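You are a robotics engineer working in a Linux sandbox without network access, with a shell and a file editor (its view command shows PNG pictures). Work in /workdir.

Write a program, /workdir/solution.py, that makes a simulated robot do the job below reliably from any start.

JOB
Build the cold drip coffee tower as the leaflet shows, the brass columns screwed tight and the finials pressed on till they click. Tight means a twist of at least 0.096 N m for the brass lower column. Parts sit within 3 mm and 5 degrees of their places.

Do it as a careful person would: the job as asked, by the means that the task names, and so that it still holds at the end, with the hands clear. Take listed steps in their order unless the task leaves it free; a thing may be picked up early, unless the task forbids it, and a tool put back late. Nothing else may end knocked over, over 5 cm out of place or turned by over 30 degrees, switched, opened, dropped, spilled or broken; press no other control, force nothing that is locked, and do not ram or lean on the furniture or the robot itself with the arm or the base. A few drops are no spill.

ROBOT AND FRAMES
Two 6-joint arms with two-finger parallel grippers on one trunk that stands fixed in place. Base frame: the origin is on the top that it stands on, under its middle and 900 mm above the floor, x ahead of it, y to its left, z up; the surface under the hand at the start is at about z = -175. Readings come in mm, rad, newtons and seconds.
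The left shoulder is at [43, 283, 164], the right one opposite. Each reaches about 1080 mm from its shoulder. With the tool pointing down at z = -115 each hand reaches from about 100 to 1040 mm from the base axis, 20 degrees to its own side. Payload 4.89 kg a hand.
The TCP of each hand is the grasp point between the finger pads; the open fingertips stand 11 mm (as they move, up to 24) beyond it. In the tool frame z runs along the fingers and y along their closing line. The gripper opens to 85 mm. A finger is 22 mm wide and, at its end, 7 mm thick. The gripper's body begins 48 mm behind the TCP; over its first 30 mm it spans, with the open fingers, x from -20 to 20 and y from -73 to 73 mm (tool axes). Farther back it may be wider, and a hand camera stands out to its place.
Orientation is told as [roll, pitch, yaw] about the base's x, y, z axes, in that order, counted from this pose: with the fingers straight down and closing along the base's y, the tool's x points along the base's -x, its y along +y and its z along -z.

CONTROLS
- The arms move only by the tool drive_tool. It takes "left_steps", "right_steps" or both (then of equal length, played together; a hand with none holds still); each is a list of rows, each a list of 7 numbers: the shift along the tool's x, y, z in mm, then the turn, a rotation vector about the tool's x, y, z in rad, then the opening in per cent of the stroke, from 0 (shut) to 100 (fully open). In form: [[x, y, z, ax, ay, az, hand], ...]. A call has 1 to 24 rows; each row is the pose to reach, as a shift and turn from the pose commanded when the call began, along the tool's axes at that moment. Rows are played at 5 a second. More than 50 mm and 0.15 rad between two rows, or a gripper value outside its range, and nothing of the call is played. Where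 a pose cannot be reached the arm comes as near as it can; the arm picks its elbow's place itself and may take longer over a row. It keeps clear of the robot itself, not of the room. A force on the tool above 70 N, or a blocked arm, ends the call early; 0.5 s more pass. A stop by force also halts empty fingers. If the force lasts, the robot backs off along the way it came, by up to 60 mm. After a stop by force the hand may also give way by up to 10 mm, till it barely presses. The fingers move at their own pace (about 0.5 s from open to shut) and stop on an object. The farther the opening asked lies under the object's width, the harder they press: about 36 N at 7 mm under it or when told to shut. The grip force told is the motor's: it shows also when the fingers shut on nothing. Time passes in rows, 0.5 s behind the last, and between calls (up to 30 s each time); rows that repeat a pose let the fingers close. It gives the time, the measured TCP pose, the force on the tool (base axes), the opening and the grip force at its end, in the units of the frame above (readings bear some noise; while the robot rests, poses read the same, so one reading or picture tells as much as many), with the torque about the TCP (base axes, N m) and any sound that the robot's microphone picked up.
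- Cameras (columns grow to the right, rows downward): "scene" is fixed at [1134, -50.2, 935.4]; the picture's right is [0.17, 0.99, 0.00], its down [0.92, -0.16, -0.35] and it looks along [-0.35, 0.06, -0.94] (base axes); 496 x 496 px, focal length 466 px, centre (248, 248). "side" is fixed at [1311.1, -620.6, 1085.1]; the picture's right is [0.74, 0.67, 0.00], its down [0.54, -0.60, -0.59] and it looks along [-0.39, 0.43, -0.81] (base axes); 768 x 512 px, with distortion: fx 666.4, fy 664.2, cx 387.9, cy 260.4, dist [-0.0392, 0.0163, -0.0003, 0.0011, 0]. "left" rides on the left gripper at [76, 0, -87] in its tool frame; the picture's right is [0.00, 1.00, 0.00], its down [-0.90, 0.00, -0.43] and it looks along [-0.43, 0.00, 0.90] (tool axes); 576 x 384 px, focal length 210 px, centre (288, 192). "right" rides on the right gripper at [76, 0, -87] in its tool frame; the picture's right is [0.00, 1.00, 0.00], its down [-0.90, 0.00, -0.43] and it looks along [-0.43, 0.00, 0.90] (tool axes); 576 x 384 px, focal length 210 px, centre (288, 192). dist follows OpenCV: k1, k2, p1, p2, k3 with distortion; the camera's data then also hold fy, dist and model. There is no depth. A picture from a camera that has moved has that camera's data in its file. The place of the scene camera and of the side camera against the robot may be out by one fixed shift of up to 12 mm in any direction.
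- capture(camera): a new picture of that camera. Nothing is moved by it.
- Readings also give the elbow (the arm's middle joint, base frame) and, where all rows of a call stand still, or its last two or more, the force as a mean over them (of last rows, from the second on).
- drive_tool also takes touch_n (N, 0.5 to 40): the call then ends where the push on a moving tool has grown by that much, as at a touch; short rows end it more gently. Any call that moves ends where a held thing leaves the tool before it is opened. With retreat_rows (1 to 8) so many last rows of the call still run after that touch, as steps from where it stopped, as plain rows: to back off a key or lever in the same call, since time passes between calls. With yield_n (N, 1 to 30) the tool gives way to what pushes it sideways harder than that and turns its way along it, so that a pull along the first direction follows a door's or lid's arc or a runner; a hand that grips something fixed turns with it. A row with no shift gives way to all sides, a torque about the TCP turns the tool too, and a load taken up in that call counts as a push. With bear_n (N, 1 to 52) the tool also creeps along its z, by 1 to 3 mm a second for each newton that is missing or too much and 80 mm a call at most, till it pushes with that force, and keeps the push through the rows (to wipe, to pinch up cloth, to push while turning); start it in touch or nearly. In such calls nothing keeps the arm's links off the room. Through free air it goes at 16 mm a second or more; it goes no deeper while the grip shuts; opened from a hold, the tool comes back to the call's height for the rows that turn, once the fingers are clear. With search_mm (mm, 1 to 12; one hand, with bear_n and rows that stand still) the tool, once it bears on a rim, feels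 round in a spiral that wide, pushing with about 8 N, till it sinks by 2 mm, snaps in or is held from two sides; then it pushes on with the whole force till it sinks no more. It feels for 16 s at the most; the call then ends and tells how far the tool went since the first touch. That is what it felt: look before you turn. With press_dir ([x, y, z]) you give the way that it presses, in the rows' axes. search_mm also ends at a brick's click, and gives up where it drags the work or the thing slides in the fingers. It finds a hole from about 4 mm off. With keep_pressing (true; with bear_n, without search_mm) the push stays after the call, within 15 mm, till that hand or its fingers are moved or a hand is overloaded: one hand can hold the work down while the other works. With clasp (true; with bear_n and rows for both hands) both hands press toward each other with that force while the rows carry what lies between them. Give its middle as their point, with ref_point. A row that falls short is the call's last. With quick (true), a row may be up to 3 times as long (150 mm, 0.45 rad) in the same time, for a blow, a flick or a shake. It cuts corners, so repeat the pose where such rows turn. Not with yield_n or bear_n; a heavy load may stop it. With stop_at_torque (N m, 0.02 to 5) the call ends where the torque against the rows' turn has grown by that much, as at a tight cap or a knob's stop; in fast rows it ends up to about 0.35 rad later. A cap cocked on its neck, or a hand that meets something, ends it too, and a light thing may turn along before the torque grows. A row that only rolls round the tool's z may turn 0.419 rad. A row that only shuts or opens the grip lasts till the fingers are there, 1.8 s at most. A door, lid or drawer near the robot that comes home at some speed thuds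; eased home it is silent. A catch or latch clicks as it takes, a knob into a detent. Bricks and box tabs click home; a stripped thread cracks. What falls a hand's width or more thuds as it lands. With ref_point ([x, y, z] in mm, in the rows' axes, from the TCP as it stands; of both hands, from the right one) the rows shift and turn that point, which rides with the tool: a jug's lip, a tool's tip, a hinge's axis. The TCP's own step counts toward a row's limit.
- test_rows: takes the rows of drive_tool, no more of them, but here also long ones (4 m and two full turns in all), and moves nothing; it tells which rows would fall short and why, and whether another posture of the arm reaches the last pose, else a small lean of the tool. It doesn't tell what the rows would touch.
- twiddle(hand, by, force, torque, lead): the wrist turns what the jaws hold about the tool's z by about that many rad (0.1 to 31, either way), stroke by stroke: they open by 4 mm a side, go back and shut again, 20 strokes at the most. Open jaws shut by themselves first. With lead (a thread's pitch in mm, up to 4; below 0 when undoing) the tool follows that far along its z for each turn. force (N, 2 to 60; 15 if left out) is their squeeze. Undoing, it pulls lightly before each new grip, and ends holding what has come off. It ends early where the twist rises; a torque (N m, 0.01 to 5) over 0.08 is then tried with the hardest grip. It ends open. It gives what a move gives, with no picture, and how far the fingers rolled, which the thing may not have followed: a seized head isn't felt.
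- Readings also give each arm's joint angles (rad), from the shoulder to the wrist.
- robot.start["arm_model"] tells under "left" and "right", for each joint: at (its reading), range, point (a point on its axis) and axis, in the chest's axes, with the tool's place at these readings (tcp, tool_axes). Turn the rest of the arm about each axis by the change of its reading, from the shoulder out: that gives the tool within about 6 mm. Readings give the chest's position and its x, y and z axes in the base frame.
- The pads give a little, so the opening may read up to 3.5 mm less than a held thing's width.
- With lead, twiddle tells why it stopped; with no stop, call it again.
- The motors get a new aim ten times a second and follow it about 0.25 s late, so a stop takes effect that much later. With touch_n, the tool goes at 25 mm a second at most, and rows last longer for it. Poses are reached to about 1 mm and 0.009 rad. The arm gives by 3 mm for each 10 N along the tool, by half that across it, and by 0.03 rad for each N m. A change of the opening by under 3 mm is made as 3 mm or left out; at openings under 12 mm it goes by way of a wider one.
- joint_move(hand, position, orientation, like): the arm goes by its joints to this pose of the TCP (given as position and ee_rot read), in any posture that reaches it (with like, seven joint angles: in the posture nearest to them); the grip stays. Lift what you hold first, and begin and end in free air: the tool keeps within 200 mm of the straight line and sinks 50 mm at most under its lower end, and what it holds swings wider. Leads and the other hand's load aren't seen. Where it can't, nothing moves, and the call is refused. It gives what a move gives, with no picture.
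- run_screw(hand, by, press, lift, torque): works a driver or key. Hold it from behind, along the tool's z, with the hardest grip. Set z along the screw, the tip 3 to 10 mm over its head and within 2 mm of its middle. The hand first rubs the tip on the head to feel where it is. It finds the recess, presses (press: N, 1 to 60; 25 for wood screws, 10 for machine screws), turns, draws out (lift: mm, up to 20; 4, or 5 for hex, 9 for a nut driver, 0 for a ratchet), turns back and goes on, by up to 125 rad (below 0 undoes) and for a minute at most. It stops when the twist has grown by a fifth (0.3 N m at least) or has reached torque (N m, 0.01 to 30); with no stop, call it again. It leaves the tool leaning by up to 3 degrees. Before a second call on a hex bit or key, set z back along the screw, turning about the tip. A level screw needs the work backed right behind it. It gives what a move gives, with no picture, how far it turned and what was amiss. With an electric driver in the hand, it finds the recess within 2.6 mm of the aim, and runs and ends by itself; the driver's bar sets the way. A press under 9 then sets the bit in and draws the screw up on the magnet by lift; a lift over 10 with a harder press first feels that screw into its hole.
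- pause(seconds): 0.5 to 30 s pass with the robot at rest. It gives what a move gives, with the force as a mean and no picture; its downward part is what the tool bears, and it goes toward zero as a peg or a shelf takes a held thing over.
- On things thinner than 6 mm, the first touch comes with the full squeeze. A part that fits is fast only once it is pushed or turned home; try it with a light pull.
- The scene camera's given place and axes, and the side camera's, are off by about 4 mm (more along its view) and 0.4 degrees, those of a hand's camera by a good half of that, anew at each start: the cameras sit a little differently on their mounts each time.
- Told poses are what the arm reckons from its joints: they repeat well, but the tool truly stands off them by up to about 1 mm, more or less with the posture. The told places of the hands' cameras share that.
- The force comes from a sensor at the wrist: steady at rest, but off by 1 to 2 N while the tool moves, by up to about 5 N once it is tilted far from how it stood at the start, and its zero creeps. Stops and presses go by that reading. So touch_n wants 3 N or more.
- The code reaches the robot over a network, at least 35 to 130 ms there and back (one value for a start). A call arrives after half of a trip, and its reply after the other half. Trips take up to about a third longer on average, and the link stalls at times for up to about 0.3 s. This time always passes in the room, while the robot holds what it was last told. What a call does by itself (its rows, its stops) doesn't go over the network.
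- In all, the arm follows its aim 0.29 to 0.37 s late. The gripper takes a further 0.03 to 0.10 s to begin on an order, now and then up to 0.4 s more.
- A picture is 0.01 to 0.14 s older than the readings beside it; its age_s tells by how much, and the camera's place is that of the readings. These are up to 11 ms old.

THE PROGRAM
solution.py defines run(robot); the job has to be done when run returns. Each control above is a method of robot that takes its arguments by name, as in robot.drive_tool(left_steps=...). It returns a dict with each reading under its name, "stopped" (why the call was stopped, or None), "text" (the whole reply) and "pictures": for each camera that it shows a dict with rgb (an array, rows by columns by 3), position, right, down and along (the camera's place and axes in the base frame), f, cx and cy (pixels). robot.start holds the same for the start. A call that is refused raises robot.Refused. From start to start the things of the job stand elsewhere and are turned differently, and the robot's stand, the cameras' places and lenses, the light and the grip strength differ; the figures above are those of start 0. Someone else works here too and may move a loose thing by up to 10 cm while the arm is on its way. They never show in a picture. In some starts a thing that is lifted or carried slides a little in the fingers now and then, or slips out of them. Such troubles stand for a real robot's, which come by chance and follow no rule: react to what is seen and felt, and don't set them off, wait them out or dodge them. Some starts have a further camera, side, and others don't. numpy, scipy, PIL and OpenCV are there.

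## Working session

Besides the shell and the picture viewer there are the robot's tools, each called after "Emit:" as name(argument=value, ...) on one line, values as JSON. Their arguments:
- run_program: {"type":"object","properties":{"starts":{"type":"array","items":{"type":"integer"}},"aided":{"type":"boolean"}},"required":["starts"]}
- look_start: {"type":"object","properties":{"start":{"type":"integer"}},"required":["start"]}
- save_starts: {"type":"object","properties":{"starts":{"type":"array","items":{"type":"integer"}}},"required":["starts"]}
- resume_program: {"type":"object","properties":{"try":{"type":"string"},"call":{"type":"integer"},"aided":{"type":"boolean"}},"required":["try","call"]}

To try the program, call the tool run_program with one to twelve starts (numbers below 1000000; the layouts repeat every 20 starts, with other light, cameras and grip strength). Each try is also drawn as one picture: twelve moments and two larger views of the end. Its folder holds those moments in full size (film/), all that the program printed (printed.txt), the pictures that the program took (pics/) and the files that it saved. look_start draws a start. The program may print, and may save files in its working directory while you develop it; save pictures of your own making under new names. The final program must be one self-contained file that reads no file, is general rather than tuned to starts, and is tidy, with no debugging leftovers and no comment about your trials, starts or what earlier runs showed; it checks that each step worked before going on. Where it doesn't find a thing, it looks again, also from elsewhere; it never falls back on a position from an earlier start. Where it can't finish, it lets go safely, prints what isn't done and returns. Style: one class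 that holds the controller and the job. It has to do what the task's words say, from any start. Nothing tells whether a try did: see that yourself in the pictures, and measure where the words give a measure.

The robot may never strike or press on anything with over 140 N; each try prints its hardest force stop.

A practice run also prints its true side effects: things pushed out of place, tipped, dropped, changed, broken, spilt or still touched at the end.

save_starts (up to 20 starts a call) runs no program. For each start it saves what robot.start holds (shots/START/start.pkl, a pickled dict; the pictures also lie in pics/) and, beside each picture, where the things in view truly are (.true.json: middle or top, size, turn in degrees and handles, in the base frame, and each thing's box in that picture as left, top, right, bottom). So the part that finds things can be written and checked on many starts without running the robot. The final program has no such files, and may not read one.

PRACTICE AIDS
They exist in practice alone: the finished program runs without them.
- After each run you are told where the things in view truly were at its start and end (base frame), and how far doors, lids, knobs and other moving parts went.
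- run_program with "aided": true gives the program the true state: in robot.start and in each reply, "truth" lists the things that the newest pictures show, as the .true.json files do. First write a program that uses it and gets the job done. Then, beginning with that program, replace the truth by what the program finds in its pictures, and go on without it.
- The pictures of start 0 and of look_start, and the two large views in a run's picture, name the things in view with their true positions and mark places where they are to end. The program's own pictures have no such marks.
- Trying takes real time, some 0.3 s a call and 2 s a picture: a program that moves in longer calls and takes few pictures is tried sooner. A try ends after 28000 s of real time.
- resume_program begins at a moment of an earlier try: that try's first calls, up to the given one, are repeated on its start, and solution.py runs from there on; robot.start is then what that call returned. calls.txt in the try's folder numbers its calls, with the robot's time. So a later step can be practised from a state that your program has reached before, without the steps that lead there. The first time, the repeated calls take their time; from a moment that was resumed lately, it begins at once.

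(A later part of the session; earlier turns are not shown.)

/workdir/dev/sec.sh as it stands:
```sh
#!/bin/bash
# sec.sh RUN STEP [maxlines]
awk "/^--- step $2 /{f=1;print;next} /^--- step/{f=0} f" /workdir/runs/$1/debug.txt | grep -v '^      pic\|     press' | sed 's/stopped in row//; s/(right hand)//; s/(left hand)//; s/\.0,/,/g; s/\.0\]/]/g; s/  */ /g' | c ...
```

Emit:
run_program(starts=[132,133,134,135,136,137,138,139,140,141,142,143], aided=true)

```text
start 132: the program ran to its end; ended at 3389 s after 1030 calls; force stops 0; side effects: none; picture: runs/013_start132/film.png
truly, at the start (base frame, mm): coffee tower base middle [713.0, -73.0, -159.0], turned -157.0 degrees; small coffee carafe middle [627.0, 335.0, -138.0], turned 80.0 degrees; carafe funnel middle [744.0, -378.0, -161.0], turned 11.0 degrees; black upper column middle [675.0, -425.0, -122.0], turned 90.0 degrees; black upper column middle [675.0, -340.0, -122.0], turned 90.0 degrees; black upper column middle [675.0, -255.0, -122.0], turned 90.0 degrees; walnut tower shelf middle [617.0, 195.0, -155.0], turned 80.0 degrees; walnut tower shelf middle [779.0, 277.0, -155.0], turned 80.0 degrees; amber grounds cup middle [701.0, 322.0, -141.0], turned 80.0 degrees; white filter disc middle [820.0, -425.0, -155.0], turned 90.0 degrees; steel drip spreader middle [820.0, -340.0, -159.0], turned 90.0 degrees; blue water chamber middle [739.0, 142.0, -136.0], turned 80.0 degrees; red drip valve middle [811.0, 129.0, -149.0], turned 80.0 degrees; walnut chamber lid middle [820.0, -255.0, -158.0], turned 90.0 degrees; brass lower column middle [605.0, -425.0, -113.0], turned 90.0 degrees; brass lower column middle [605.0, -340.0, -113.0], turned 90.0 degrees
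truly, at the end (base frame, mm): coffee tower base middle [713.0, -73.0, -159.0], turned -157.0 degrees; small coffee carafe middle [713.0, -73.0, -122.0], turned 78.0 degrees; carafe funnel middle [713.0, -73.0, -88.0], turned 6.0 degrees; black upper column middle [749.0, -25.0, -3.0], turned 110.0 degrees; black upper column middle [737.0, -129.0, -3.0], turned 18.0 degrees; black upper column middle [654.0, -67.0, -3.0], turned 112.0 degrees; walnut tower shelf middle [699.0, -72.0, -56.0], turned 83.0 degrees; walnut tower shelf middle [698.0, -72.0, 32.0], turned 83.0 degrees; amber grounds cup middle [714.0, -74.0, -36.0], turned 80.0 degrees; white filter disc middle [714.0, -75.0, -32.0], turned 90.0 degrees; steel drip spreader middle [713.0, -74.0, -1.0], turned 90.0 degrees; blue water chamber middle [325.0, -484.0, -145.0], turned -119.0 degrees; red drip valve middle [811.0, 129.0, -149.0], turned 80.0 degrees; walnut chamber lid middle [820.0, -253.0, -158.0], turned 90.0 degrees; brass lower column middle [654.0, -66.0, -97.0], turned 95.0 degrees; brass lower column middle [749.0, -25.0, -97.0], turned -11.0 degrees
!! layout 12 {1: 0.3, 2: 0.6, 14: 0.5, 17: 0.7}
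!! dropped at [627.4, -232.6, 55.5] call 36
!! step 1 brass column took 2 attempts
!! dropped at [704.3, -119.7, 67.6] call 78
!! step 2 brass column took 3 attempts
!! step 3 brass column took 2 attempts
!! step 4 carafe took 2 attempts
!! step 6 shelf took 2 attempts
!! step 10 black column took 2 attempts
!! step 12 black column took 2 attempts
!! dropped at [748.1, -223.8, 99.8] call 469
!! step 14 finial took 2 attempts
!! dropped at [720.4, -11.2, 144.8] call 583
Stopped: the chamber is not to be found. Not fitted: chamber, valve, lid
!! end call 1030 sim 3389 real 5548 cpu 1927

start 133: the program ran to its end; ended at 1335 s after 608 calls; force stops 0; side effects: none; picture: runs/013_start133/film.png
truly, at the start (base frame, mm): coffee tower base middle [768.0, -15.0, -159.0], turned -166.0 degrees; small coffee carafe middle [636.0, 390.0, -138.0], turned 85.0 degrees; carafe funnel middle [750.0, -380.0, -161.0], turned 90.0 degrees; black upper column middle [675.0, -375.0, -122.0], turned 90.0 degrees; black upper column middle [675.0, -290.0, -122.0], turned 90.0 degrees; black upper column middle [675.0, -205.0, -122.0], turned 90.0 degrees; walnut tower shelf middle [639.0, 249.0, -155.0], turned 85.0 degrees; walnut tower shelf middle [792.0, 346.0, -155.0], turned 85.0 degrees; amber grounds cup middle [710.0, 384.0, -141.0], turned 85.0 degrees; white filter disc middle [820.0, -375.0, -155.0], turned 90.0 degrees; steel drip spreader middle [820.0, -290.0, -159.0], turned 90.0 degrees; blue water chamber middle [766.0, 208.0, -136.0], turned 85.0 degrees; red drip valve middle [839.0, 202.0, -149.0], turned 85.0 degrees; walnut chamber lid middle [820.0, -205.0, -158.0], turned 90.0 degrees; brass lower column middle [605.0,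 -375.0, -113.0], turned 90.0 degrees; brass lower column middle [605.0, -290.0, -113.0], turned 90.0 degrees
truly, at the end (base frame, mm): coffee tower base middle [768.0, -15.0, -159.0], turned -166.0 degrees; small coffee carafe middle [768.0, -15.0, -122.0], turned 71.0 degrees; carafe funnel middle [768.0, -16.0, -88.0], turned -165.0 degrees; black upper column middle [711.0, 1.0, -3.0], turned 90.0 degrees; black upper column middle [811.0, 27.0, -3.0], turned 92.0 degrees; black upper column middle [783.0, -73.0, -3.0], turned 100.0 degrees; walnut tower shelf middle [754.0, -10.0, -56.0], turned 74.0 degrees; walnut tower shelf middle [754.0, -11.0, 32.0], turned 74.0 degrees; amber grounds cup middle [769.0, -15.0, -36.0], turned 86.0 degrees; white filter disc middle [768.0, -15.0, -32.0], turned 90.0 degrees; steel drip spreader middle [768.0, -14.0, -1.0], turned 90.0 degrees; blue water chamber middle [769.0, -15.0, 57.0], turned 86.0 degrees; red drip valve middle [769.0, -15.0, 62.0], turned 119.0 degrees; walnut chamber lid middle [769.0, -14.0, 99.0], turned 91.0 degrees; brass lower column middle [711.0, 1.0, -97.0], turned 91.0 degrees; brass lower column middle [812.0, 27.0, -97.0], turned 96.0 degrees
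!! layout 13 {1: 0.5, 3: 0.8, 15: 0.9, 18: 0.7}
!! dropped at [732.7, -109.0, 54.5] call 36
!! step 1 brass column took 3 attempts
!! dropped at [700.6, -29.0, 67.5] call 134
!! step 3 brass column took 3 attempts
!! step 4 carafe took 2 attempts
!! dropped at [810.0, 27.2, 114.8] call 440
!! step 15 finial took 2 attempts
!! dropped at [786.3, 48.0, 181.3] call 547
!! step 18 valve took 2 attempts
The tower is built.
!! end call 608 sim 1335 real 2176 cpu 163

start 134: the program ran to its end; ended at 1570 s after 526 calls; force stops 0; side effects: none; picture: runs/013_start134/film.png
truly, at the start (base frame, mm): coffee tower base middle [665.0, 1.0, -159.0], turned 44.0 degrees; small coffee carafe middle [644.0, 391.0, -138.0], turned 86.0 degrees; carafe funnel middle [743.0, -308.0, -161.0], turned -84.0 degrees; black upper column middle [675.0, -375.0, -122.0], turned 90.0 degrees; black upper column middle [675.0, -290.0, -122.0], turned 90.0 degrees; black upper column middle [675.0, -205.0, -122.0], turned 90.0 degrees; walnut tower shelf middle [649.0, 251.0, -155.0], turned 86.0 degrees; walnut tower shelf middle [802.0, 349.0, -155.0], turned 86.0 degrees; amber grounds cup middle [719.0, 386.0, -141.0], turned 86.0 degrees; white filter disc middle [820.0, -375.0, -155.0], turned 90.0 degrees; steel drip spreader middle [820.0, -290.0, -159.0], turned 90.0 degrees; blue water chamber middle [776.0, 211.0, -136.0], turned 86.0 degrees; red drip valve middle [849.0, 205.0, -149.0], turned 86.0 degrees; walnut chamber lid middle [820.0, -205.0, -158.0], turned 90.0 degrees; brass lower column middle [605.0, -375.0, -113.0], turned 90.0 degrees; brass lower column middle [605.0, -290.0, -113.0], turned 90.0 degrees
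truly, at the end (base frame, mm): coffee tower base middle [664.0, 1.0, -159.0], turned 44.0 degrees; small coffee carafe middle [480.0, -30.0, -142.0], turned 90.0 degrees; carafe funnel middle [743.0, -308.0, -161.0], turned -84.0 degrees; black upper column middle [686.0, -390.0, -122.0], turned 92.0 degrees; black upper column middle [675.0, -290.0, -122.0], turned 90.0 degrees; black upper column middle [675.0, -205.0, -122.0], turned 90.0 degrees; walnut tower shelf middle [649.0, 251.0, -155.0], turned 86.0 degrees; walnut tower shelf middle [802.0, 349.0, -155.0], turned 86.0 degrees; amber grounds cup middle [719.0, 386.0, -141.0], turned 86.0 degrees; white filter disc middle [820.0, -375.0, -155.0], turned 90.0 degrees; steel drip spreader middle [820.0, -290.0, -159.0], turned 90.0 degrees; blue water chamber middle [776.0, 211.0, -136.0], turned 86.0 degrees; red drip valve middle [849.0, 205.0, -149.0], turned 86.0 degrees; walnut chamber lid middle [820.0, -205.0, -158.0], turned 90.0 degrees; brass lower column middle [723.0, 15.0, -97.0], turned 135.0 degrees; brass lower column middle [648.0, -57.0, -97.0], turned -12.0 degrees
!! layout 14 {2: 0.4, 3: 0.95, 16: 0.7, 19: 0.7}
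!! dropped at [617.5, -222.5, 66.6] call 55
!! step 2 brass column took 4 attempts
!! dropped at [724.4, 14.8, 62.6] call 151
!! step 3 brass column took 3 attempts
Stopped: the carafe could not be brought to its place. Not fitted: carafe, funnel, shelf, cup, filter, spreader, black column, black column, black column, shelf, finial, finial, finial, chamber, valve, lid
!! end call 526 sim 1570 real 2650 cpu 594

start 135: the program ran to its end; ended at 1160 s after 482 calls; force stops 0; side effects: none; picture: runs/013_start135/film.png
truly, at the start (base frame, mm): coffee tower base middle [700.0, -113.0, -159.0], turned 71.0 degrees; small coffee carafe middle [632.0, 272.0, -138.0], turned 90.0 degrees; carafe funnel middle [750.0, -480.0, -161.0], turned 90.0 degrees; black upper column middle [675.0, -475.0, -122.0], turned 90.0 degrees; black upper column middle [675.0, -390.0, -122.0], turned 90.0 degrees; black upper column middle [675.0, -305.0, -122.0], turned 90.0 degrees; walnut tower shelf middle [646.0, 132.0, -155.0], turned 90.0 degrees; walnut tower shelf middle [792.0, 241.0, -155.0], turned 90.0 degrees; amber grounds cup middle [707.0, 272.0, -141.0], turned 90.0 degrees; white filter disc middle [820.0, -475.0, -155.0], turned 90.0 degrees; steel drip spreader middle [820.0, -390.0, -159.0], turned 90.0 degrees; blue water chamber middle [776.0, 101.0, -136.0], turned 90.0 degrees; red drip valve middle [849.0, 101.0, -149.0], turned 90.0 degrees; walnut chamber lid middle [820.0, -305.0, -158.0], turned 90.0 degrees; brass lower column middle [605.0, -475.0, -113.0], turned 90.0 degrees; brass lower column middle [605.0, -390.0, -113.0], turned 90.0 degrees
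truly, at the end (base frame, mm): coffee tower base middle [700.0, -114.0, -159.0], turned 70.0 degrees; small coffee carafe middle [700.0, -113.0, -122.0], turned -43.0 degrees; carafe funnel middle [699.0, -114.0, -88.0], turned 132.0 degrees; black upper column middle [746.0, -75.0, -3.0], turned 95.0 degrees; black upper column middle [711.0, -173.0, -3.0], turned 95.0 degrees; black upper column middle [644.0, -93.0, -3.0], turned 57.0 degrees; walnut tower shelf middle [686.0, -108.0, -56.0], turned 71.0 degrees; walnut tower shelf middle [686.0, -108.0, 32.0], turned 70.0 degrees; amber grounds cup middle [700.0, -113.0, -36.0], turned 89.0 degrees; white filter disc middle [700.0, -113.0, -32.0], turned 90.0 degrees; steel drip spreader middle [699.0, -113.0, -1.0], turned 90.0 degrees; blue water chamber middle [776.0, 101.0, -136.0], turned 90.0 degrees; red drip valve middle [849.0, 101.0, -149.0], turned 90.0 degrees; walnut chamber lid middle [820.0, -305.0, -158.0], turned 90.0 degrees; brass lower column middle [746.0, -75.0, -97.0], turned 96.0 degrees; brass lower column middle [711.0, -173.0, -97.0], turned 95.0 degrees
!! layout 15 {1: 0.85, 4: 0.6, 10: 0.8, 14: 0.8}
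!! dropped at [642.0, -93.0, 5.9] call 40
!! step 1 brass column took 3 attempts
!! dropped at [678.2, 15.4, 59.7] call 158
!! step 4 carafe took 3 attempts
!! dropped at [643.4, -91.7, 102.2] call 313
!! step 10 black column took 3 attempts
!! dropped at [643.2, -93.1, 116.4] call 443
Stopped: the finial cannot be put down. Not fitted: finial, finial, finial, chamber, valve, lid
!! end call 482 sim 1160 real 1847 cpu 228

start 136: the program ran to its end; ended at 1732 s after 517 calls; force stops 0; side effects: none; picture: runs/013_start136/film.png
truly, at the start (base frame, mm): coffee tower base middle [669.0, -132.0, -159.0], turned -167.0 degrees; small coffee carafe middle [613.0, 295.0, -138.0], turned 87.0 degrees; carafe funnel middle [750.0, -505.0, -161.0], turned 62.0 degrees; black upper column middle [675.0, -475.0, -122.0], turned 90.0 degrees; black upper column middle [675.0, -390.0, -122.0], turned 90.0 degrees; black upper column middle [675.0, -305.0, -122.0], turned 90.0 degrees; walnut tower shelf middle [621.0, 154.0, -155.0], turned 87.0 degrees; walnut tower shelf middle [771.0, 256.0, -155.0], turned 87.0 degrees; amber grounds cup middle [688.0, 291.0, -141.0], turned 87.0 degrees; white filter disc middle [820.0, -475.0, -155.0], turned 90.0 degrees; steel drip spreader middle [820.0, -390.0, -159.0], turned 90.0 degrees; blue water chamber middle [749.0, 117.0, -136.0], turned 87.0 degrees; red drip valve middle [822.0, 113.0, -149.0], turned 87.0 degrees; walnut chamber lid middle [820.0, -305.0, -158.0], turned 90.0 degrees; brass lower column middle [605.0, -475.0, -113.0], turned 90.0 degrees; brass lower column middle [605.0, -390.0, -113.0], turned 90.0 degrees
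truly, at the end (base frame, mm): coffee tower base middle [670.0, -132.0, -159.0], turned -168.0 degrees; small coffee carafe middle [669.0, -132.0, -122.0], turned 73.0 degrees; carafe funnel middle [669.0, -132.0, -88.0], turned 87.0 degrees; black upper column middle [675.0, -475.0, -122.0], turned 90.0 degrees; black upper column middle [675.0, -390.0, -122.0], turned 90.0 degrees; black upper column middle [675.0, -305.0, -122.0], turned 90.0 degrees; walnut tower shelf middle [656.0, -128.0, -56.0], turned 72.0 degrees; walnut tower shelf middle [771.0, 256.0, -155.0], turned 87.0 degrees; amber grounds cup middle [479.0, -121.0, -145.0], turned 87.0 degrees; white filter disc middle [820.0, -475.0, -155.0], turned 90.0 degrees; steel drip spreader middle [820.0, -390.0, -159.0], turned 90.0 degrees; blue water chamber middle [750.0, 115.0, -136.0], turned 87.0 degrees; red drip valve middle [822.0, 113.0, -149.0], turned 87.0 degrees; walnut chamber lid middle [820.0, -305.0, -158.0], turned 90.0 degrees; brass lower column middle [612.0, -114.0, -97.0], turned 96.0 degrees; brass lower column middle [714.0, -92.0, -97.0], turned -149.0 degrees
!! layout 16 {2: 0.75, 7: 0.6, 11: 0.5, 15: 0.6}
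!! dropped at [701.1, -121.7, 67.6] call 55
!! step 2 brass column took 4 attempts
!! dropped at [678.7, 30.9, 44.5] call 227
Stopped: the cup could not be brought to its place. Not fitted: cup, filter, spreader, black column, black column, black column, shelf, finial, finial, finial, chamber, valve, lid
!! end call 517 sim 1732 real 2917 cpu 831

start 137: the program ran to its end; ended at 1054 s after 401 calls; force stops 2, the hardest at 81 N; side effects: ls basket was pushed out of place; picture: runs/013_start137/film.png
truly, at the start (base frame, mm): coffee tower base middle [770.0, -23.0, -159.0], turned -59.0 degrees; small coffee carafe middle [623.0, 334.0, -138.0], turned 88.0 degrees; carafe funnel middle [750.0, -430.0, -161.0], turned 90.0 degrees; black upper column middle [675.0, -425.0, -122.0], turned 90.0 degrees; black upper column middle [675.0, -340.0, -122.0], turned 90.0 degrees; black upper column middle [675.0, -255.0, -122.0], turned 90.0 degrees; walnut tower shelf middle [632.0, 194.0, -155.0], turned 88.0 degrees; walnut tower shelf middle [781.0, 298.0, -155.0], turned 88.0 degrees; amber grounds cup middle [698.0, 332.0, -141.0], turned 88.0 degrees; white filter disc middle [820.0, -425.0, -155.0], turned 90.0 degrees; steel drip spreader middle [820.0, -340.0, -159.0], turned 90.0 degrees; blue water chamber middle [761.0, 159.0, -136.0], turned 88.0 degrees; red drip valve middle [834.0, 156.0, -149.0], turned 88.0 degrees; walnut chamber lid middle [820.0, -255.0, -158.0], turned 90.0 degrees; brass lower column middle [605.0, -425.0, -113.0], turned 90.0 degrees; brass lower column middle [605.0, -340.0, -113.0], turned 90.0 degrees
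truly, at the end (base frame, mm): coffee tower base middle [816.0, -53.0, -159.0], turned -15.0 degrees; small coffee carafe middle [816.0, -52.0, -122.0], turned 160.0 degrees; carafe funnel middle [816.0, -53.0, -88.0], turned 152.0 degrees; black upper column middle [724.0, -573.0, -122.0], turned 92.0 degrees; black upper column middle [709.0, -494.0, -122.0], turned 80.0 degrees; black upper column middle [717.0, -403.0, -122.0], turned 93.0 degrees; walnut tower shelf middle [801.0, -57.0, -56.0], turned 105.0 degrees; walnut tower shelf middle [960.0, 278.0, -155.0], turned 83.0 degrees; amber grounds cup middle [815.0, -54.0, -36.0], turned 134.0 degrees; white filter disc middle [867.0, -566.0, -155.0], turned 92.0 degrees; steel drip spreader middle [865.0, -481.0, -159.0], turned 92.0 degrees; blue water chamber middle [925.0, 141.0, -136.0], turned 82.0 degrees; red drip valve middle [998.0, 131.0, -149.0], turned 82.0 degrees; walnut chamber lid middle [861.0, -396.0, -158.0], turned 93.0 degrees; brass lower column middle [859.0, -95.0, -97.0], turned -8.0 degrees; brass lower column middle [758.0, -68.0, -97.0], turned 139.0 degrees
!! layout 17 {3: 0.6, 8: 0.6, 12: 0.9, 16: 0.95}
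!! dropped at [708.3, -207.2, 65.2] call 78
!! step 3 brass column took 5 attempts
!! step 4 carafe took 3 attempts
Stopped: the filter is not to be found. Not fitted: filter, spreader, black column, black column, black column, shelf, finial, finial, finial, chamber, valve, lid
!! end call 401 sim 1054 real 1711 cpu 222

start 138: the program ran to its end; ended at 816 s after 315 calls; force stops 0; side effects: none; picture: runs/013_start138/film.png
truly, at the start (base frame, mm): coffee tower base middle [758.0, -55.0, -159.0], turned 37.0 degrees; small coffee carafe middle [627.0, 329.0, -138.0], turned 87.0 degrees; carafe funnel middle [750.0, -430.0, -161.0], turned 90.0 degrees; black upper column middle [675.0, -425.0, -122.0], turned 90.0 degrees; black upper column middle [675.0, -340.0, -122.0], turned 90.0 degrees; black upper column middle [675.0, -255.0, -122.0], turned 90.0 degrees; walnut tower shelf middle [634.0, 188.0, -155.0], turned 87.0 degrees; walnut tower shelf middle [785.0, 290.0, -155.0], turned 87.0 degrees; amber grounds cup middle [702.0, 325.0, -141.0], turned 87.0 degrees; white filter disc middle [820.0, -425.0, -155.0], turned 90.0 degrees; steel drip spreader middle [820.0, -340.0, -159.0], turned 90.0 degrees; blue water chamber middle [763.0, 151.0, -136.0], turned 87.0 degrees; red drip valve middle [835.0, 147.0, -149.0], turned 87.0 degrees; walnut chamber lid middle [820.0, -255.0, -158.0], turned 90.0 degrees; brass lower column middle [605.0, -425.0, -113.0], turned 90.0 degrees; brass lower column middle [605.0, -340.0, -113.0], turned 90.0 degrees
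truly, at the end (base frame, mm): coffee tower base middle [757.0, -54.0, -159.0], turned 36.0 degrees; small coffee carafe middle [756.0, -55.0, -122.0], turned 93.0 degrees; carafe funnel middle [756.0, -55.0, -88.0], turned 135.0 degrees; black upper column middle [675.0, -425.0, -122.0], turned 90.0 degrees; black upper column middle [675.0, -340.0, -122.0], turned 90.0 degrees; black upper column middle [675.0, -255.0, -122.0], turned 90.0 degrees; walnut tower shelf middle [749.0, -42.0, -56.0], turned 36.0 degrees; walnut tower shelf middle [785.0, 290.0, -155.0], turned 87.0 degrees; amber grounds cup middle [757.0, -54.0, -36.0], turned 87.0 degrees; white filter disc middle [756.0, -53.0, -32.0], turned 90.0 degrees; steel drip spreader middle [820.0, -340.0, -159.0], turned 90.0 degrees; blue water chamber middle [763.0, 151.0, -136.0], turned 87.0 degrees; red drip valve middle [835.0, 147.0, -149.0], turned 87.0 degrees; walnut chamber lid middle [820.0, -255.0, -158.0], turned 90.0 degrees; brass lower column middle [816.0, -48.0, -97.0], turned 96.0 degrees; brass lower column middle [733.0, -109.0, -97.0], turned 95.0 degrees
!! layout 18 {4: 'unconfirm', 8: 'unconfirm', 9: 'unconfirm', 10: 'unconfirm', 13: 'unconfirm', 14: 'unconfirm', 17: 'unconfirm', 18: 'unconfirm', 19: 'unconfirm'}
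!! step 4 carafe took 2 attempts
Stopped: the filter is not to be found. Not fitted: filter, spreader, black column, black column, black column, shelf, finial, finial, finial, chamber, valve, lid
!! end call 315 sim 816 real 1261 cpu 110

start 139: the program ran to its end; ended at 904 s after 426 calls; force stops 0; side effects: none; picture: runs/013_start139/film.png
truly, at the start (base frame, mm): coffee tower base middle [769.0, -95.0, -159.0], turned 89.0 degrees; small coffee carafe middle [632.0, 344.0, -138.0], turned 86.0 degrees; carafe funnel middle [727.0, -426.0, -161.0], turned -87.0 degrees; black upper column middle [675.0, -425.0, -122.0], turned 90.0 degrees; black upper column middle [675.0, -340.0, -122.0], turned 90.0 degrees; black upper column middle [675.0, -255.0, -122.0], turned 90.0 degrees; walnut tower shelf middle [637.0, 203.0, -155.0], turned 86.0 degrees; walnut tower shelf middle [789.0, 303.0, -155.0], turned 86.0 degrees; amber grounds cup middle [707.0, 339.0, -141.0], turned 86.0 degrees; white filter disc middle [820.0, -425.0, -155.0], turned 90.0 degrees; steel drip spreader middle [820.0, -340.0, -159.0], turned 90.0 degrees; blue water chamber middle [765.0, 165.0, -136.0], turned 86.0 degrees; red drip valve middle [838.0, 160.0, -149.0], turned 86.0 degrees; walnut chamber lid middle [820.0, -255.0, -158.0], turned 90.0 degrees; brass lower column middle [605.0, -425.0, -113.0], turned 90.0 degrees; brass lower column middle [605.0, -340.0, -113.0], turned 90.0 degrees
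truly, at the end (base frame, mm): coffee tower base middle [769.0, -96.0, -159.0], turned 88.0 degrees; small coffee carafe middle [769.0, -96.0, -122.0], turned 88.0 degrees; carafe funnel middle [770.0, -96.0, -88.0], turned -127.0 degrees; black upper column middle [801.0, -44.0, -3.0], turned 110.0 degrees; black upper column middle [798.0, -148.0, -3.0], turned 66.0 degrees; black upper column middle [710.0, -94.0, -3.0], turned 87.0 degrees; walnut tower shelf middle [755.0, -95.0, -56.0], turned 88.0 degrees; walnut tower shelf middle [754.0, -95.0, 32.0], turned 88.0 degrees; amber grounds cup middle [770.0, -95.0, -36.0], turned 87.0 degrees; white filter disc middle [770.0, -96.0, -32.0], turned 89.0 degrees; steel drip spreader middle [769.0, -95.0, -1.0], turned 90.0 degrees; blue water chamber middle [769.0, -96.0, 57.0], turned 91.0 degrees; red drip valve middle [768.0, -96.0, 62.0], turned 84.0 degrees; walnut chamber lid middle [769.0, -96.0, 99.0], turned 90.0 degrees; brass lower column middle [801.0, -45.0, -97.0], turned 95.0 degrees; brass lower column middle [798.0, -148.0, -97.0], turned 96.0 degrees
!! layout 19 {10: 1.0, 13: 1.0, 14: 1.0, 17: 1.0, 18: 1.0, 19: 1.0}
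!! dropped at [708.8, -93.0, 97.5] call 199
!! step 10 black column took 2 attempts
!! dropped at [757.8, -70.3, 115.0] call 258
!! step 13 shelf took 2 attempts
!! dropped at [710.6, -93.0, 116.6] call 281
!! step 14 finial took 2 attempts
!! dropped at [771.1, -95.5, 144.5] call 367
!! step 17 chamber took 2 attempts
!! dropped at [765.4, -94.6, 187.2] call 390
!! step 18 valve took 2 attempts
!! dropped at [768.5, -95.9, 171.9] call 413
!! step 19 lid took 2 attempts
The tower is built.
!! end call 426 sim 904 real 1404 cpu 26

start 140: the program ran to its end; ended at 1074 s after 497 calls; force stops 0; side effects: none; picture: runs/013_start140/film.png
truly, at the start (base frame, mm): coffee tower base middle [669.0, -48.0, -159.0], turned -40.0 degrees; small coffee carafe middle [641.0, 337.0, -138.0], turned 87.0 degrees; carafe funnel middle [732.0, -371.0, -161.0], turned -78.0 degrees; black upper column middle [675.0, -425.0, -122.0], turned 90.0 degrees; black upper column middle [675.0, -340.0, -122.0], turned 90.0 degrees; black upper column middle [675.0, -255.0, -122.0], turned 90.0 degrees; walnut tower shelf middle [647.0, 197.0, -155.0], turned 87.0 degrees; walnut tower shelf middle [798.0, 298.0, -155.0], turned 87.0 degrees; amber grounds cup middle [716.0, 333.0, -141.0], turned 87.0 degrees; white filter disc middle [820.0, -425.0, -155.0], turned 90.0 degrees; steel drip spreader middle [820.0, -340.0, -159.0], turned 90.0 degrees; blue water chamber middle [775.0, 159.0, -136.0], turned 87.0 degrees; red drip valve middle [848.0, 155.0, -149.0], turned 87.0 degrees; walnut chamber lid middle [820.0, -255.0, -158.0], turned 90.0 degrees; brass lower column middle [605.0, -425.0, -113.0], turned 90.0 degrees; brass lower column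 middle [605.0, -340.0, -113.0], turned 90.0 degrees
truly, at the end (base frame, mm): coffee tower base middle [670.0, -48.0, -159.0], turned -41.0 degrees; small coffee carafe middle [669.0, -48.0, -122.0], turned 77.0 degrees; carafe funnel middle [670.0, -49.0, -88.0], turned -1.0 degrees; black upper column middle [689.0, -105.0, -3.0], turned 105.0 degrees; black upper column middle [610.0, -37.0, -3.0], turned 90.0 degrees; black upper column middle [708.0, -3.0, -3.0], turned 101.0 degrees; walnut tower shelf middle [655.0, -45.0, -56.0], turned 79.0 degrees; walnut tower shelf middle [654.0, -45.0, 32.0], turned 79.0 degrees; amber grounds cup middle [670.0, -48.0, -36.0], turned 87.0 degrees; white filter disc middle [670.0, -48.0, -32.0], turned 90.0 degrees; steel drip spreader middle [671.0, -48.0, -1.0], turned 135.0 degrees; blue water chamber middle [670.0, -48.0, 57.0], turned 87.0 degrees; red drip valve middle [671.0, -47.0, 62.0], turned 74.0 degrees; walnut chamber lid middle [670.0, -48.0, 99.0], turned 90.0 degrees; brass lower column middle [690.0, -105.0, -97.0], turned 94.0 degrees; brass lower column middle [611.0, -37.0, -97.0], turned 95.0 degrees
!! layout 0 {1: 1.0, 5: 0.8, 9: 0.8, 18: 0.4}
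!! dropped at [709.1, -1.8, -13.0] call 36
!! step 1 brass column took 2 attempts
!! dropped at [670.6, -47.6, 13.4] call 126
!! step 5 funnel took 2 attempts
!! dropped at [682.8, -77.3, 67.7] call 229
!! step 9 spreader took 2 attempts
!! dropped at [848.6, 154.7, 166.2] call 447
!! step 18 valve took 2 attempts
The tower is built.
!! end call 497 sim 1074 real 1791 cpu 106

start 141: the program ran to its end; ended at 913 s after 358 calls; force stops 0; side effects: none; picture: runs/013_start141/film.png
truly, at the start (base frame, mm): coffee tower base middle [684.0, -48.0, -159.0], turned -22.0 degrees; small coffee carafe middle [611.0, 328.0, -138.0], turned 88.0 degrees; carafe funnel middle [729.0, -420.0, -161.0], turned 137.0 degrees; black upper column middle [675.0, -425.0, -122.0], turned 90.0 degrees; black upper column middle [675.0, -340.0, -122.0], turned 90.0 degrees; black upper column middle [675.0, -255.0, -122.0], turned 90.0 degrees; walnut tower shelf middle [622.0, 188.0, -155.0], turned 88.0 degrees; walnut tower shelf middle [770.0, 293.0, -155.0], turned 88.0 degrees; amber grounds cup middle [686.0, 326.0, -141.0], turned 88.0 degrees; white filter disc middle [820.0, -425.0, -155.0], turned 90.0 degrees; steel drip spreader middle [820.0, -340.0, -159.0], turned 90.0 degrees; blue water chamber middle [751.0, 154.0, -136.0], turned 88.0 degrees; red drip valve middle [824.0, 151.0, -149.0], turned 88.0 degrees; walnut chamber lid middle [820.0, -255.0, -158.0], turned 90.0 degrees; brass lower column middle [605.0, -425.0, -113.0], turned 90.0 degrees; brass lower column middle [605.0, -340.0, -113.0], turned 90.0 degrees
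truly, at the end (base frame, mm): coffee tower base middle [684.0, -48.0, -159.0], turned -22.0 degrees; small coffee carafe middle [683.0, -48.0, -122.0], turned 98.0 degrees; carafe funnel middle [683.0, -49.0, -88.0], turned -173.0 degrees; black upper column middle [722.0, -92.0, -3.0], turned 74.0 degrees; black upper column middle [626.0, -52.0, -3.0], turned 88.0 degrees; black upper column middle [560.0, 26.0, -166.0], turned 108.0 degrees; walnut tower shelf middle [669.0, -50.0, -56.0], turned 97.0 degrees; walnut tower shelf middle [671.0, -44.0, 28.0], turned 99.0 degrees; amber grounds cup middle [683.0, -48.0, -36.0], turned 107.0 degrees; white filter disc middle [684.0, -49.0, -32.0], turned 101.0 degrees; steel drip spreader middle [524.0, -29.0, -163.0], turned -140.0 degrees; blue water chamber middle [751.0, 153.0, -136.0], turned 88.0 degrees; red drip valve middle [824.0, 150.0, -149.0], turned 88.0 degrees; walnut chamber lid middle [820.0, -255.0, -158.0], turned 90.0 degrees; brass lower column middle [721.0, -96.0, -97.0], turned 95.0 degrees; brass lower column middle [624.0, -56.0, -97.0], turned -75.0 degrees
!! layout 1 {2: 1.0, 6: 0.8, 17: 0.4, 19: 0.9}
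!! dropped at [623.2, -56.4, 61.3] call 55
!! step 2 brass column took 3 attempts
!! dropped at [667.6, -27.2, 23.5] call 190
!! step 6 shelf took 2 attempts
Stopped: the tower is not to be seen. Not fitted: finial, finial, finial, chamber, valve, lid
!! end call 358 sim 913 real 1571 cpu 158

start 142: the program ran to its end; ended at 1379 s after 417 calls; force stops 0; side effects: none; picture: runs/013_start142/film.png
truly, at the start (base frame, mm): coffee tower base middle [715.0, -118.0, -159.0], turned 165.0 degrees; small coffee carafe middle [648.0, 239.0, -138.0], turned 88.0 degrees; carafe funnel middle [732.0, -552.0, -161.0], turned 94.0 degrees; black upper column middle [675.0, -525.0, -122.0], turned 90.0 degrees; black upper column middle [675.0, -440.0, -122.0], turned 90.0 degrees; black upper column middle [675.0, -355.0, -122.0], turned 90.0 degrees; walnut tower shelf middle [659.0, 99.0, -155.0], turned 88.0 degrees; walnut tower shelf middle [807.0, 205.0, -155.0], turned 88.0 degrees; amber grounds cup middle [723.0, 237.0, -141.0], turned 88.0 degrees; white filter disc middle [820.0, -525.0, -155.0], turned 90.0 degrees; steel drip spreader middle [820.0, -440.0, -159.0], turned 90.0 degrees; blue water chamber middle [788.0, 65.0, -136.0], turned 88.0 degrees; red drip valve middle [861.0, 63.0, -149.0], turned 88.0 degrees; walnut chamber lid middle [820.0, -355.0, -158.0], turned 90.0 degrees; brass lower column middle [605.0, -525.0, -113.0], turned 90.0 degrees; brass lower column middle [605.0, -440.0, -113.0], turned 90.0 degrees
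truly, at the end (base frame, mm): coffee tower base middle [715.0, -119.0, -159.0], turned 165.0 degrees; small coffee carafe middle [541.0, -180.0, -142.0], turned -59.0 degrees; carafe funnel middle [732.0, -552.0, -161.0], turned 94.0 degrees; black upper column middle [675.0, -525.0, -122.0], turned 90.0 degrees; black upper column middle [675.0, -440.0, -122.0], turned 90.0 degrees; black upper column middle [675.0, -355.0, -122.0], turned 90.0 degrees; walnut tower shelf middle [659.0, 99.0, -155.0], turned 89.0 degrees; walnut tower shelf middle [807.0, 205.0, -155.0], turned 88.0 degrees; amber grounds cup middle [723.0, 237.0, -141.0], turned 88.0 degrees; white filter disc middle [820.0, -525.0, -155.0], turned 90.0 degrees; steel drip spreader middle [820.0, -440.0, -159.0], turned 90.0 degrees; blue water chamber middle [788.0, 65.0, -136.0], turned 88.0 degrees; red drip valve middle [861.0, 63.0, -149.0], turned 88.0 degrees; walnut chamber lid middle [820.0, -355.0, -158.0], turned 90.0 degrees; brass lower column middle [673.0, -77.0, -97.0], turned 96.0 degrees; brass lower column middle [773.0, -103.0, -97.0], turned 96.0 degrees
!! layout 2 {3: 0.2, 4: 0.9, 13: 0.5, 14: 0.3}
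!! dropped at [610.1, -491.1, 66.6] call 74
!! step 3 brass column took 2 attempts
!! dropped at [716.3, -118.3, 54.5] call 117
Stopped: the carafe could not be brought to its place. Not fitted: carafe, funnel, shelf, cup, filter, spreader, black column, black column, black column, shelf, finial, finial, finial, chamber, valve, lid
!! end call 417 sim 1379 real 2404 cpu 543

start 143: the program ran to its end; ended at 1268 s after 574 calls; force stops 0; side effects: none; picture: runs/013_start143/film.png
truly, at the start (base frame, mm): coffee tower base middle [659.0, -76.0, -159.0], turned 105.0 degrees; small coffee carafe middle [650.0, 345.0, -138.0], turned 85.0 degrees; carafe funnel middle [750.0, -430.0, -161.0], turned 90.0 degrees; black upper column middle [675.0, -425.0, -122.0], turned 90.0 degrees; black upper column middle [675.0, -340.0, -122.0], turned 90.0 degrees; black upper column middle [675.0, -255.0, -122.0], turned 90.0 degrees; walnut tower shelf middle [652.0, 205.0, -155.0], turned 85.0 degrees; walnut tower shelf middle [807.0, 301.0, -155.0], turned 85.0 degrees; amber grounds cup middle [725.0, 339.0, -141.0], turned 85.0 degrees; white filter disc middle [820.0, -425.0, -155.0], turned 90.0 degrees; steel drip spreader middle [820.0, -340.0, -159.0], turned 90.0 degrees; blue water chamber middle [779.0, 163.0, -136.0], turned 85.0 degrees; red drip valve middle [852.0, 156.0, -149.0], turned 85.0 degrees; walnut chamber lid middle [820.0, -255.0, -158.0], turned 90.0 degrees; brass lower column middle [605.0, -425.0, -113.0], turned 90.0 degrees; brass lower column middle [605.0, -340.0, -113.0], turned 90.0 degrees
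truly, at the end (base frame, mm): coffee tower base middle [659.0, -76.0, -159.0], turned 104.0 degrees; small coffee carafe middle [659.0, -76.0, -122.0], turned 101.0 degrees; carafe funnel middle [659.0, -77.0, -88.0], turned 145.0 degrees; black upper column middle [675.0, -18.0, -3.0], turned 75.0 degrees; black upper column middle [702.0, -119.0, -3.0], turned 80.0 degrees; black upper column middle [601.0, -91.0, -3.0], turned 90.0 degrees; walnut tower shelf middle [645.0, -79.0, -56.0], turned 105.0 degrees; walnut tower shelf middle [645.0, -80.0, 32.0], turned 104.0 degrees; amber grounds cup middle [659.0, -76.0, -36.0], turned 83.0 degrees; white filter disc middle [660.0, -77.0, -32.0], turned 144.0 degrees; steel drip spreader middle [660.0, -76.0, -1.0], turned 90.0 degrees; blue water chamber middle [659.0, -76.0, 57.0], turned 85.0 degrees; red drip valve middle [567.0, 141.0, -161.0], turned -124.0 degrees; walnut chamber lid middle [820.0, -256.0, -158.0], turned 90.0 degrees; brass lower column middle [675.0, -18.0, -97.0], turned 96.0 degrees; brass lower column middle [701.0, -119.0, -97.0], turned 95.0 degrees
!! layout 3 {1: 0.65, 7: 0.85, 8: 0.9, 18: 0.9}
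!! dropped at [601.0, -91.5, 55.6] call 40
!! step 1 brass column took 3 attempts
!! dropped at [660.3, -76.0, 44.2] call 199
!! step 7 cup took 2 attempts
!! dropped at [660.3, -76.3, 77.1] call 250
!! step 8 filter took 2 attempts
!! dropped at [660.9, -76.4, 187.5] call 484
Stopped: the valve cannot be put down. Not fitted: valve, lid
!! end call 574 sim 1268 real 2135 cpu 212
```

```bash
cd /workdir && for s in 3 4 6 10 12; do echo "=== 132 step $s"; dev/sec.sh 013_start132 $s 26; done
```

```text
=== 132 step 3
--- step 3 brass column call 138 t 412.8 real 606 cpu 57
 -- attempt 1 call 138
take brass column [ 605.4 -425.1 -170.5] 0.74 yaw 0.0 lean 0 room 10.0 cost 0.0 None
 width 17.9 None
 held [ 0.4 0.2 84.8] was [ 0.1 -0. 84.8] tilt [-0. -0. -0.] 0.65 
carry brass column yaw 0.0 room 12.0
 #146 drive_tool [' 4 : the held thing left the tool; the commanded pose is now the measured one']
 -- attempt 2 call 148
 hunches [([606, -425, -112], 0, 0.79, 14)]
 examined brass column [ 605.1 -425.1 -112.6] tilt 0.0 az -126 bottom -170.6 trust 0.83 5 views
take brass column [ 605.3 -425.4 -170.6] 0.73 yaw 0.0 lean 0 room 10.0 cost 0.0 None
 width 17.9 None
 held [ 0.4 0.1 85.7] was [ 0.5 -0. 85.7] tilt [-0. 0. -0.] 0.83 
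carry brass column yaw 0.0 room 12.0
 held [ 0.2 0. 85.8] was [ 0.4 0.1 85.7] tilt [ 0. 0. -0.] 0.9 
 tower [0.3 0.3 0. ] 0.004 0.84
 part base [ 714.1 -72.4 -174.5] [-0. -0.1] -1.159 0.85
 touch 9 : the force [-0.6 -0.2 2.8] [0.5, 1.5, -2.5]
 twiddle 17.977 None [653.8 -66.4 -68.1] 26.9
 #175 twiddle ['stopped: the twist at the wrist rose to the torque asked for']
 twiddle 0.681 the twist at the wrist rose to the torque asked for [653.7 -66.3 -67.9] 27.5
 tower [-0.3 -0.3 0. ] 0.004 0.9
 part brass column [ 654.1 -66.3 -154.5] [ 0. -0.] 0.004 0.87
!! step 3 brass column took 2 attempts
=== 132 step 4
--- step 4 carafe call 179 t 566.0 real 838 cpu 74
 -- attempt 1 call 179
take carafe [ 627.7 335.6 -170.5] 0.79 yaw 0.0 lean 17 room 10.0 cost 11.0 None
 width 42.9 None
 held [-16.9 0.2 76.6] was [-16.7 -0. 76.6] tilt [-0. -0.4 -0. ] 0.85 
aside [547.1 -30.1 -96.3] yaw 0.0 lean 18 part tilt 0.3 room 10.0 cost 0.2
 down [ 0.4 -0.5 0.7] 42.2
 -- attempt 2 call 194
 hunches [([540, -30, -138], 0, 0.9, 47), ([537, -27, -138], 180, 0.51, 15), ([467, 95, -141], 90, 0.44, 11), ([413, 107, -141], 90, 0.47, 9), ([568, 141, -141], 90, 0.46
 examined carafe [ 540.8 -29.8 -141.9] tilt 0.0 az 180 bottom -174.4 trust 0.8 5 views
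take carafe [ 541. -29.9 -174.4] 0.81 yaw 0.0 lean 0 room 10.0 cost 0.0 None
 width 42.2 None
 held [-0.2 0.2 77.2] was [-0.3 -0. 77.2] tilt [-0. -0.6 0. ] 0.89 
carry carafe yaw -0.09 room 7.0
 held [-0.1 0.3 76.1] was [-0.2 0.2 77.2] tilt [-0. -0.5 0. ] 0.9 
 tower [ 0.3 -0.2 0. ] -0.003 0.84
 part base [ 713.8 -73.1 -174.5] [-0.2 -0.2] -1.16 0.86
 touch 10 : the force [-0.5 -0. 0.6] [-0.2, 0.5, 0.8]
 tower [-0.2 0. 0. ] -0.0 0.87
 part carafe [ 713.5 -73.1 -154.5] [-0.1 -0.1] -0.001 0.92
!! step 4 carafe took 2 attempts
=== 132 step 6
--- step 6 shelf call 241 t 707.2 real 1191 cpu 122
 -- attempt 1 call 241
take shelf [ 632.1 192.2 -158.5] 0.93 yaw 0.34 lean 0 room 10.0 cost 0.7 None
 width 24.0 None
 held [ -0.1 -27.6 23.4] was [ 0.2 -28. 23.4] tilt [-0. 0.1 -0.2] 0.95 
carry shelf yaw 0.41 room 12.0
 #250 drive_tool [' 5 : the held thing left the tool; the commanded pose is now the measured one']
 -- attempt 2 call 252
 hunches [([635, 197, -154], 0, 0.96, 98), ([637, 197, -166], 0, 0.65, 87), ([632, 196, -135], 26, 0.46, 50), ([628, 197, -123], 26, 0.4, 27), ([714, -3, 22], 52, 0.57, 1
 examined shelf [ 634.9 196.8 -155.1] tilt 0.0 az 179 bottom -159.1 trust 0.92 5 views
take shelf [ 635.2 196.9 -159.1] 0.94 yaw 0.28 lean 0 room 10.0 cost 0.6 None
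 width 24.0 None
 held [ -0.3 -27.6 22.5] was [ -0.5 -28. 22.5] tilt [ 0. -0. 0.1] 0.95 
carry shelf yaw 0.41 room 12.0
 held [ -0.2 -27.6 22.3] was [ -0.3 -27.6 22.5] tilt [-0. 0.2 -0. ] 0.78 
 tower [0.3 0.1 0. ] -0.0 0.85
 part brass column [ 738.2 -128. -154.5] [0.2 0. ] 0.002 0.93
 part brass column [ 747.7 -26.7 -154.5] [-2. -2.] -0.002 0.0
 part brass column [ 654.3 -66.2 -154.5] [-0.1 0.2] 0.002 0.89
 touch 17 : the force [ 0.1 -0.3 -0.3] [-0.5, 0, 1.3]
 tower [-0.1 -0.3 0. ] 0.001 0.79
 part shelf [714.1 -73.4 -59.5] [ 0.1 -0.1] 0.935 0.83
!! step 6 shelf took 2 attempts
=== 132 step 10
--- step 10 black column call 333 t 888.5 real 1492 cpu 177
 -- attempt 1 call 333
take black column [ 675. -340. -170.5] 0.93 yaw 0.0 lean 0 room 10.0 cost 0.0 None
 missed [-0.5 0.1 28.6] 12 : the force on the tool changed by as much as was asked; the commanded pose now lies on the row's line, as far along as the tool got
 -- attempt 2 call 338
 hunches [([675, -338, -122], 0, 0.87, 22), ([720, -297, -162], 90, 0.83, 21), ([716, -280, -162], 90, 0.7, 15), ([723, -312, -162], 90, 0.5, 5), ([730, -110, -29], 90, 0
 examined black column [ 674.7 -338.2 -122.2] tilt 0.0 az -110 bottom -170.7 trust 0.86 5 views
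take black column [ 674.6 -338.2 -170.7] 0.91 yaw 1.6 lean 0 room 7.0 cost 3.2 None
 width 17.9 None
 held [-0.8 0.2 70.8] was [-0.5 0. 70.8] tilt [-0. -0. -0.] 0.87 
carry black column yaw 0.35 room 12.0
 held [-0.8 0.2 70.8] was [-0.8 0.2 70.8] tilt [ 0. -0.1 0. ] 0.9 
 tower [ 0.2 -0. 0. ] -0.001 0.75
 part brass column [ 737.3 -128.1 -154.5] [-0.6 0. ] 0.004 0.74
 touch 13 : the forc [-0.3 0.4 -0.6] [0.9, 1.1, -0.4]
 tower [-0.2 0.1 0. ] -0.001 0.78
 part black column [ 737. -128.3 -51.5] [-0.1 -0.3] -0.001 0.88
!! step 10 black column took 2 attempts
=== 132 step 12
--- step 12 black column call 384 t 987.0 real 1649 cpu 196
 -- attempt 1 call 384
 hunches [([720, -297, -162], 90, 0.84, 22), ([716, -280, -162], 90, 0.75, 17), ([723, -312, -162], 90, 0.54, 9), ([727, -288, -162], 90, 0.49, 5), ([713, -266, -162], 90
 examined black column [ 719.6 -297.1 -161.8] tilt 90.0 az -77 bottom -170.6 trust 0.86 5 views
take black column [ 708.4 -249.5 -161.8] 0.79 yaw 1.81 lean 43 room 10.0 cost 15.0 None
 width 17.6 None
 held [-32.3 0.1 58.7] was [-32. -0. 58.7] tilt [-0. -0.1 -0. ] 0.67 
aside [ 557.2 -132. -110.9] yaw -0.6 lean 47 part tilt 0.2 room 10.0 cost 1.2
 down [-0.9 0.4 -0.7] 17.6
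 -- attempt 2 call 412
 hunches [([539, -120, -122], 0, 0.83, 19), ([719, 83, -162], 90, 0.4, 1), ([746, 79, -162], 90, 0.36, 0)]
 examined black column [ 539.1 -120. -126.3] tilt 0.0 az -78 bottom -174.8 trust 0.88 5 views
take black column [ 539. -119.9 -174.8] 0.83 yaw 0.0 lean 0 room 10.0 cost 0.0 None
 width 17.9 None
 held [ 0.4 -0. 70.9] was [ 0.4 -0. 70.9] tilt [0. 0. 0.] 0.9 
carry black column yaw 0.0 room 12.0
 held [ 0.3 -0.1 70.9] was [ 0.4 -0. 70.9] tilt [-0. -0.1 0. ] 0.9 
 tower [-0.2 0.2 0. ] 0.006 0.82
 part brass column [ 653.5 -66.5 -154.5] [-0.4 0. ] 0.009 0.87
 touch 12 : the forc [-0.1 0.2 -0.1] [0.1, 0.1, -0.4]
 tower [0.4 0.4 0. ] -0.001 0.84
 part black column [654. -66.2 -51.5] [ 0.1 -0.2] -0.001 0.69
!! step 12 black column took 2 attempts
```

```bash
cd /workdir && for s in 1 2; do echo "=== 132 step $s"; dev/sec.sh 013_start132 $s 40; done; grep -n "stock\|gone" runs/013_start132/debug.txt | head -50
```

```text
=== 132 step 1
--- step 1 brass column call 26 t 49.7 real 89 cpu 15
 -- attempt 1 call 26
take brass column [ 605. -255. -170.5] 0.81 yaw 0.0 lean 0 room 10.0 cost 0.0 None
 width 17.9 None
 held [ 0.1 -0. 85.3] was [ 0.2 0. 85.3] tilt [0. 0. 0.] 0.87 
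carry brass column yaw 0.0 room 12.0
!! dropped at [627.4, -232.6, 55.5] call 36
 -- attempt 2 call 38
 hunches [([605, -255, -112], 0, 0.84, 20)]
 examined brass column [ 605. -254.5 -112.7] tilt 0.0 az -109 bottom -170.7 trust 0.89 5 views
take brass column [ 605. -254.5 -170.7] 0.85 yaw -0.0 lean 0 room 10.0 cost 0.0 None
 width 17.9 None
 held [-0. 0.2 85.7] was [ 0. 0. 85.7] tilt [-0. 0.1 -0. ] 0.82 
carry brass column yaw 0.0 room 12.0
 held [-0. 0.3 85.6] was [-0. 0.2 85.7] tilt [ 0. 0. -0.] 0.85 
 tower [-0.5 0.2 0. ] 0.002 0.94
 part base [ 713.1 -72.7 -174.5] [-0. 0.] -1.16 0.91
 touch 10 : the forc [-0.6 0. 2.4] [-0.3, 0.2, 0.1]
 twiddle 18.151 None [ 736.9 -127.8 -70. ] 27.5
 #65 twiddle ['stopped: the twist at the wrist rose to the torque asked for']
 twiddle 0.506 the twist at the wrist rose to the torque asked for [ 737. -127.8 -70. ] 27.5
 tower [-0. 0. 0.] 0.004 0.84
 part brass column [ 737.1 -128. -154.5] [-0.2 -0.4] 0.004 0.85
!! step 1 brass column took 2 attempts
=== 132 step 2
--- step 2 brass column call 69 t 204.0 real 304 cpu 30
 -- attempt 1 call 69
take brass column [ 604.9 -339.9 -170.5] 0.84 yaw 0.0 lean 0 room 10.0 cost 0.0 None
 width 17.9 None
 held [-0.6 0.6 85. ] was [-0.3 0. 85. ] tilt [-0. -0. -0.] 0.8 
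carry brass column yaw 0.0 room 12.0
 #77 drive_tool ['heard: thud']
!! dropped at [704.3, -119.7, 67.6] call 78
 -- attempt 2 call 80
 gone black column [ 675.1 -255.1 -170.5]
 hunches [([700, -244, -162], 90, 0.73, 24), ([694, -224, -162], 90, 0.62, 17), ([690, -211, -162], 90, 0.52, 12), ([704, -256, -162], 90, 0.48, 10), ([697, -233, -112], 
 examined brass column [ 698.6 -241.8 -157.4] tilt 96.6 az -74 bottom -170.3 trust 0.68 5 views
take brass column [ 682.8 -186.6 -150.8] 0.78 yaw 1.85 lean 34 room 6.8 cost 12.3 None
 width 17.6 None
 held [-35.7 -0.2 38.9] was [-36. -0. 38.7] tilt [-0. 0.2 -0. ] 0.84 
aside [ 556.8 -114.5 -123.9] yaw 0.3 lean 60 part tilt 1.7 room 10.0 cost 5.4
 down [ 0.4 0.4 -0.3] 17.6
 -- attempt 3 call 107
 hunches [([541, -119, -112], 0, 0.78, 17)]
 examined brass column [ 541.5 -118.7 -116.5] tilt 0.0 az -71 bottom -174.5 trust 0.83 5 views
take brass column [ 541.3 -118.8 -174.5] 0.3 yaw 0.0 lean 0 room 10.0 cost 0.0 None
 width 17.6 None
 held [ 0.7 0.4 86.1] was [ 0.5 0. 86.1] tilt [ 0. 0.1 -0. ] 0.76 
carry brass column yaw 0.0 room 12.0
 held [ 0.7 0.4 86.3] was [ 0.7 0.4 86.1] tilt [0. 0.1 0. ] 0.9 
 tower [ 0.7 -0.1 0. ] 0.0 0.86
 part base [ 713.8 -72.9 -174.5] [-0. -0.1] -1.16 0.84
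 touch 10 : the forc [-0.2 0.2 2.8] [0.4, 0.3, 0.6]
 twiddle 17.977 None [749.4 -25.3 -68.2] 27.5
 #134 twiddle ['stopped: the twist at the wrist rose to the torque asked for']
 twiddle 0.681 the twist at the wrist rose to the torque asked for [749.7 -24.8 -68.7] 26.9
 tower [0. 0.2 0. ] -0.007 0.88
 part brass column [ 749.7 -24.8 -154.5] [-0.1 -0.1] -0.007 0.77
!! step 2 brass column took 3 attempts
10:  stock brass column [ 605.8 -425.1 -170.5] 0.9
11:  stock black column [ 675.1 -255.1 -170.5] 0.89
12:  stock brass column [ 605.2 -255.4 -170.5] 0.87
13:  stock brass column [ 605.5 -340.2 -170.5] 0.85
14:  stock black column [ 675.4 -340.  -170.5] 0.83
15:  stock black column [ 675.7 -424.9 -170.5] 0.83
16:  stock spreader [ 820.6 -339.6 -170.5] 0.85
17:  stock funnel [ 744.7 -377.9 -170.5] 0.84
18:  stock finial [ 640.7 -442.1 -170.5] 0.84
19:  stock lid [ 819.7 -254.7 -170.5] 0.83
20:  stock finial [ 750.  -249.9 -170.5] 0.8
21:  stock finial [ 701.8 -456.  -170.5] 0.75
22:  stock filter [ 821.3 -424.9 -170.5] 0.65
31:  stock shelf [ 632.4  192.2 -158.5] 0.96
32:  stock shelf [ 794.3  274.4 -158.5] 0.93
33:  stock carafe [ 627.8  335.1 -170.5] 0.86
34:  stock chamber [ 740.2  141.9 -170.5] 0.82
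35:  stock valve [ 811.6  129.5 -170.5] 0.83
36:  stock cup [ 701.6  321.7 -170.5] 0.78
85:  gone black column [ 675.1 -255.1 -170.5]
```

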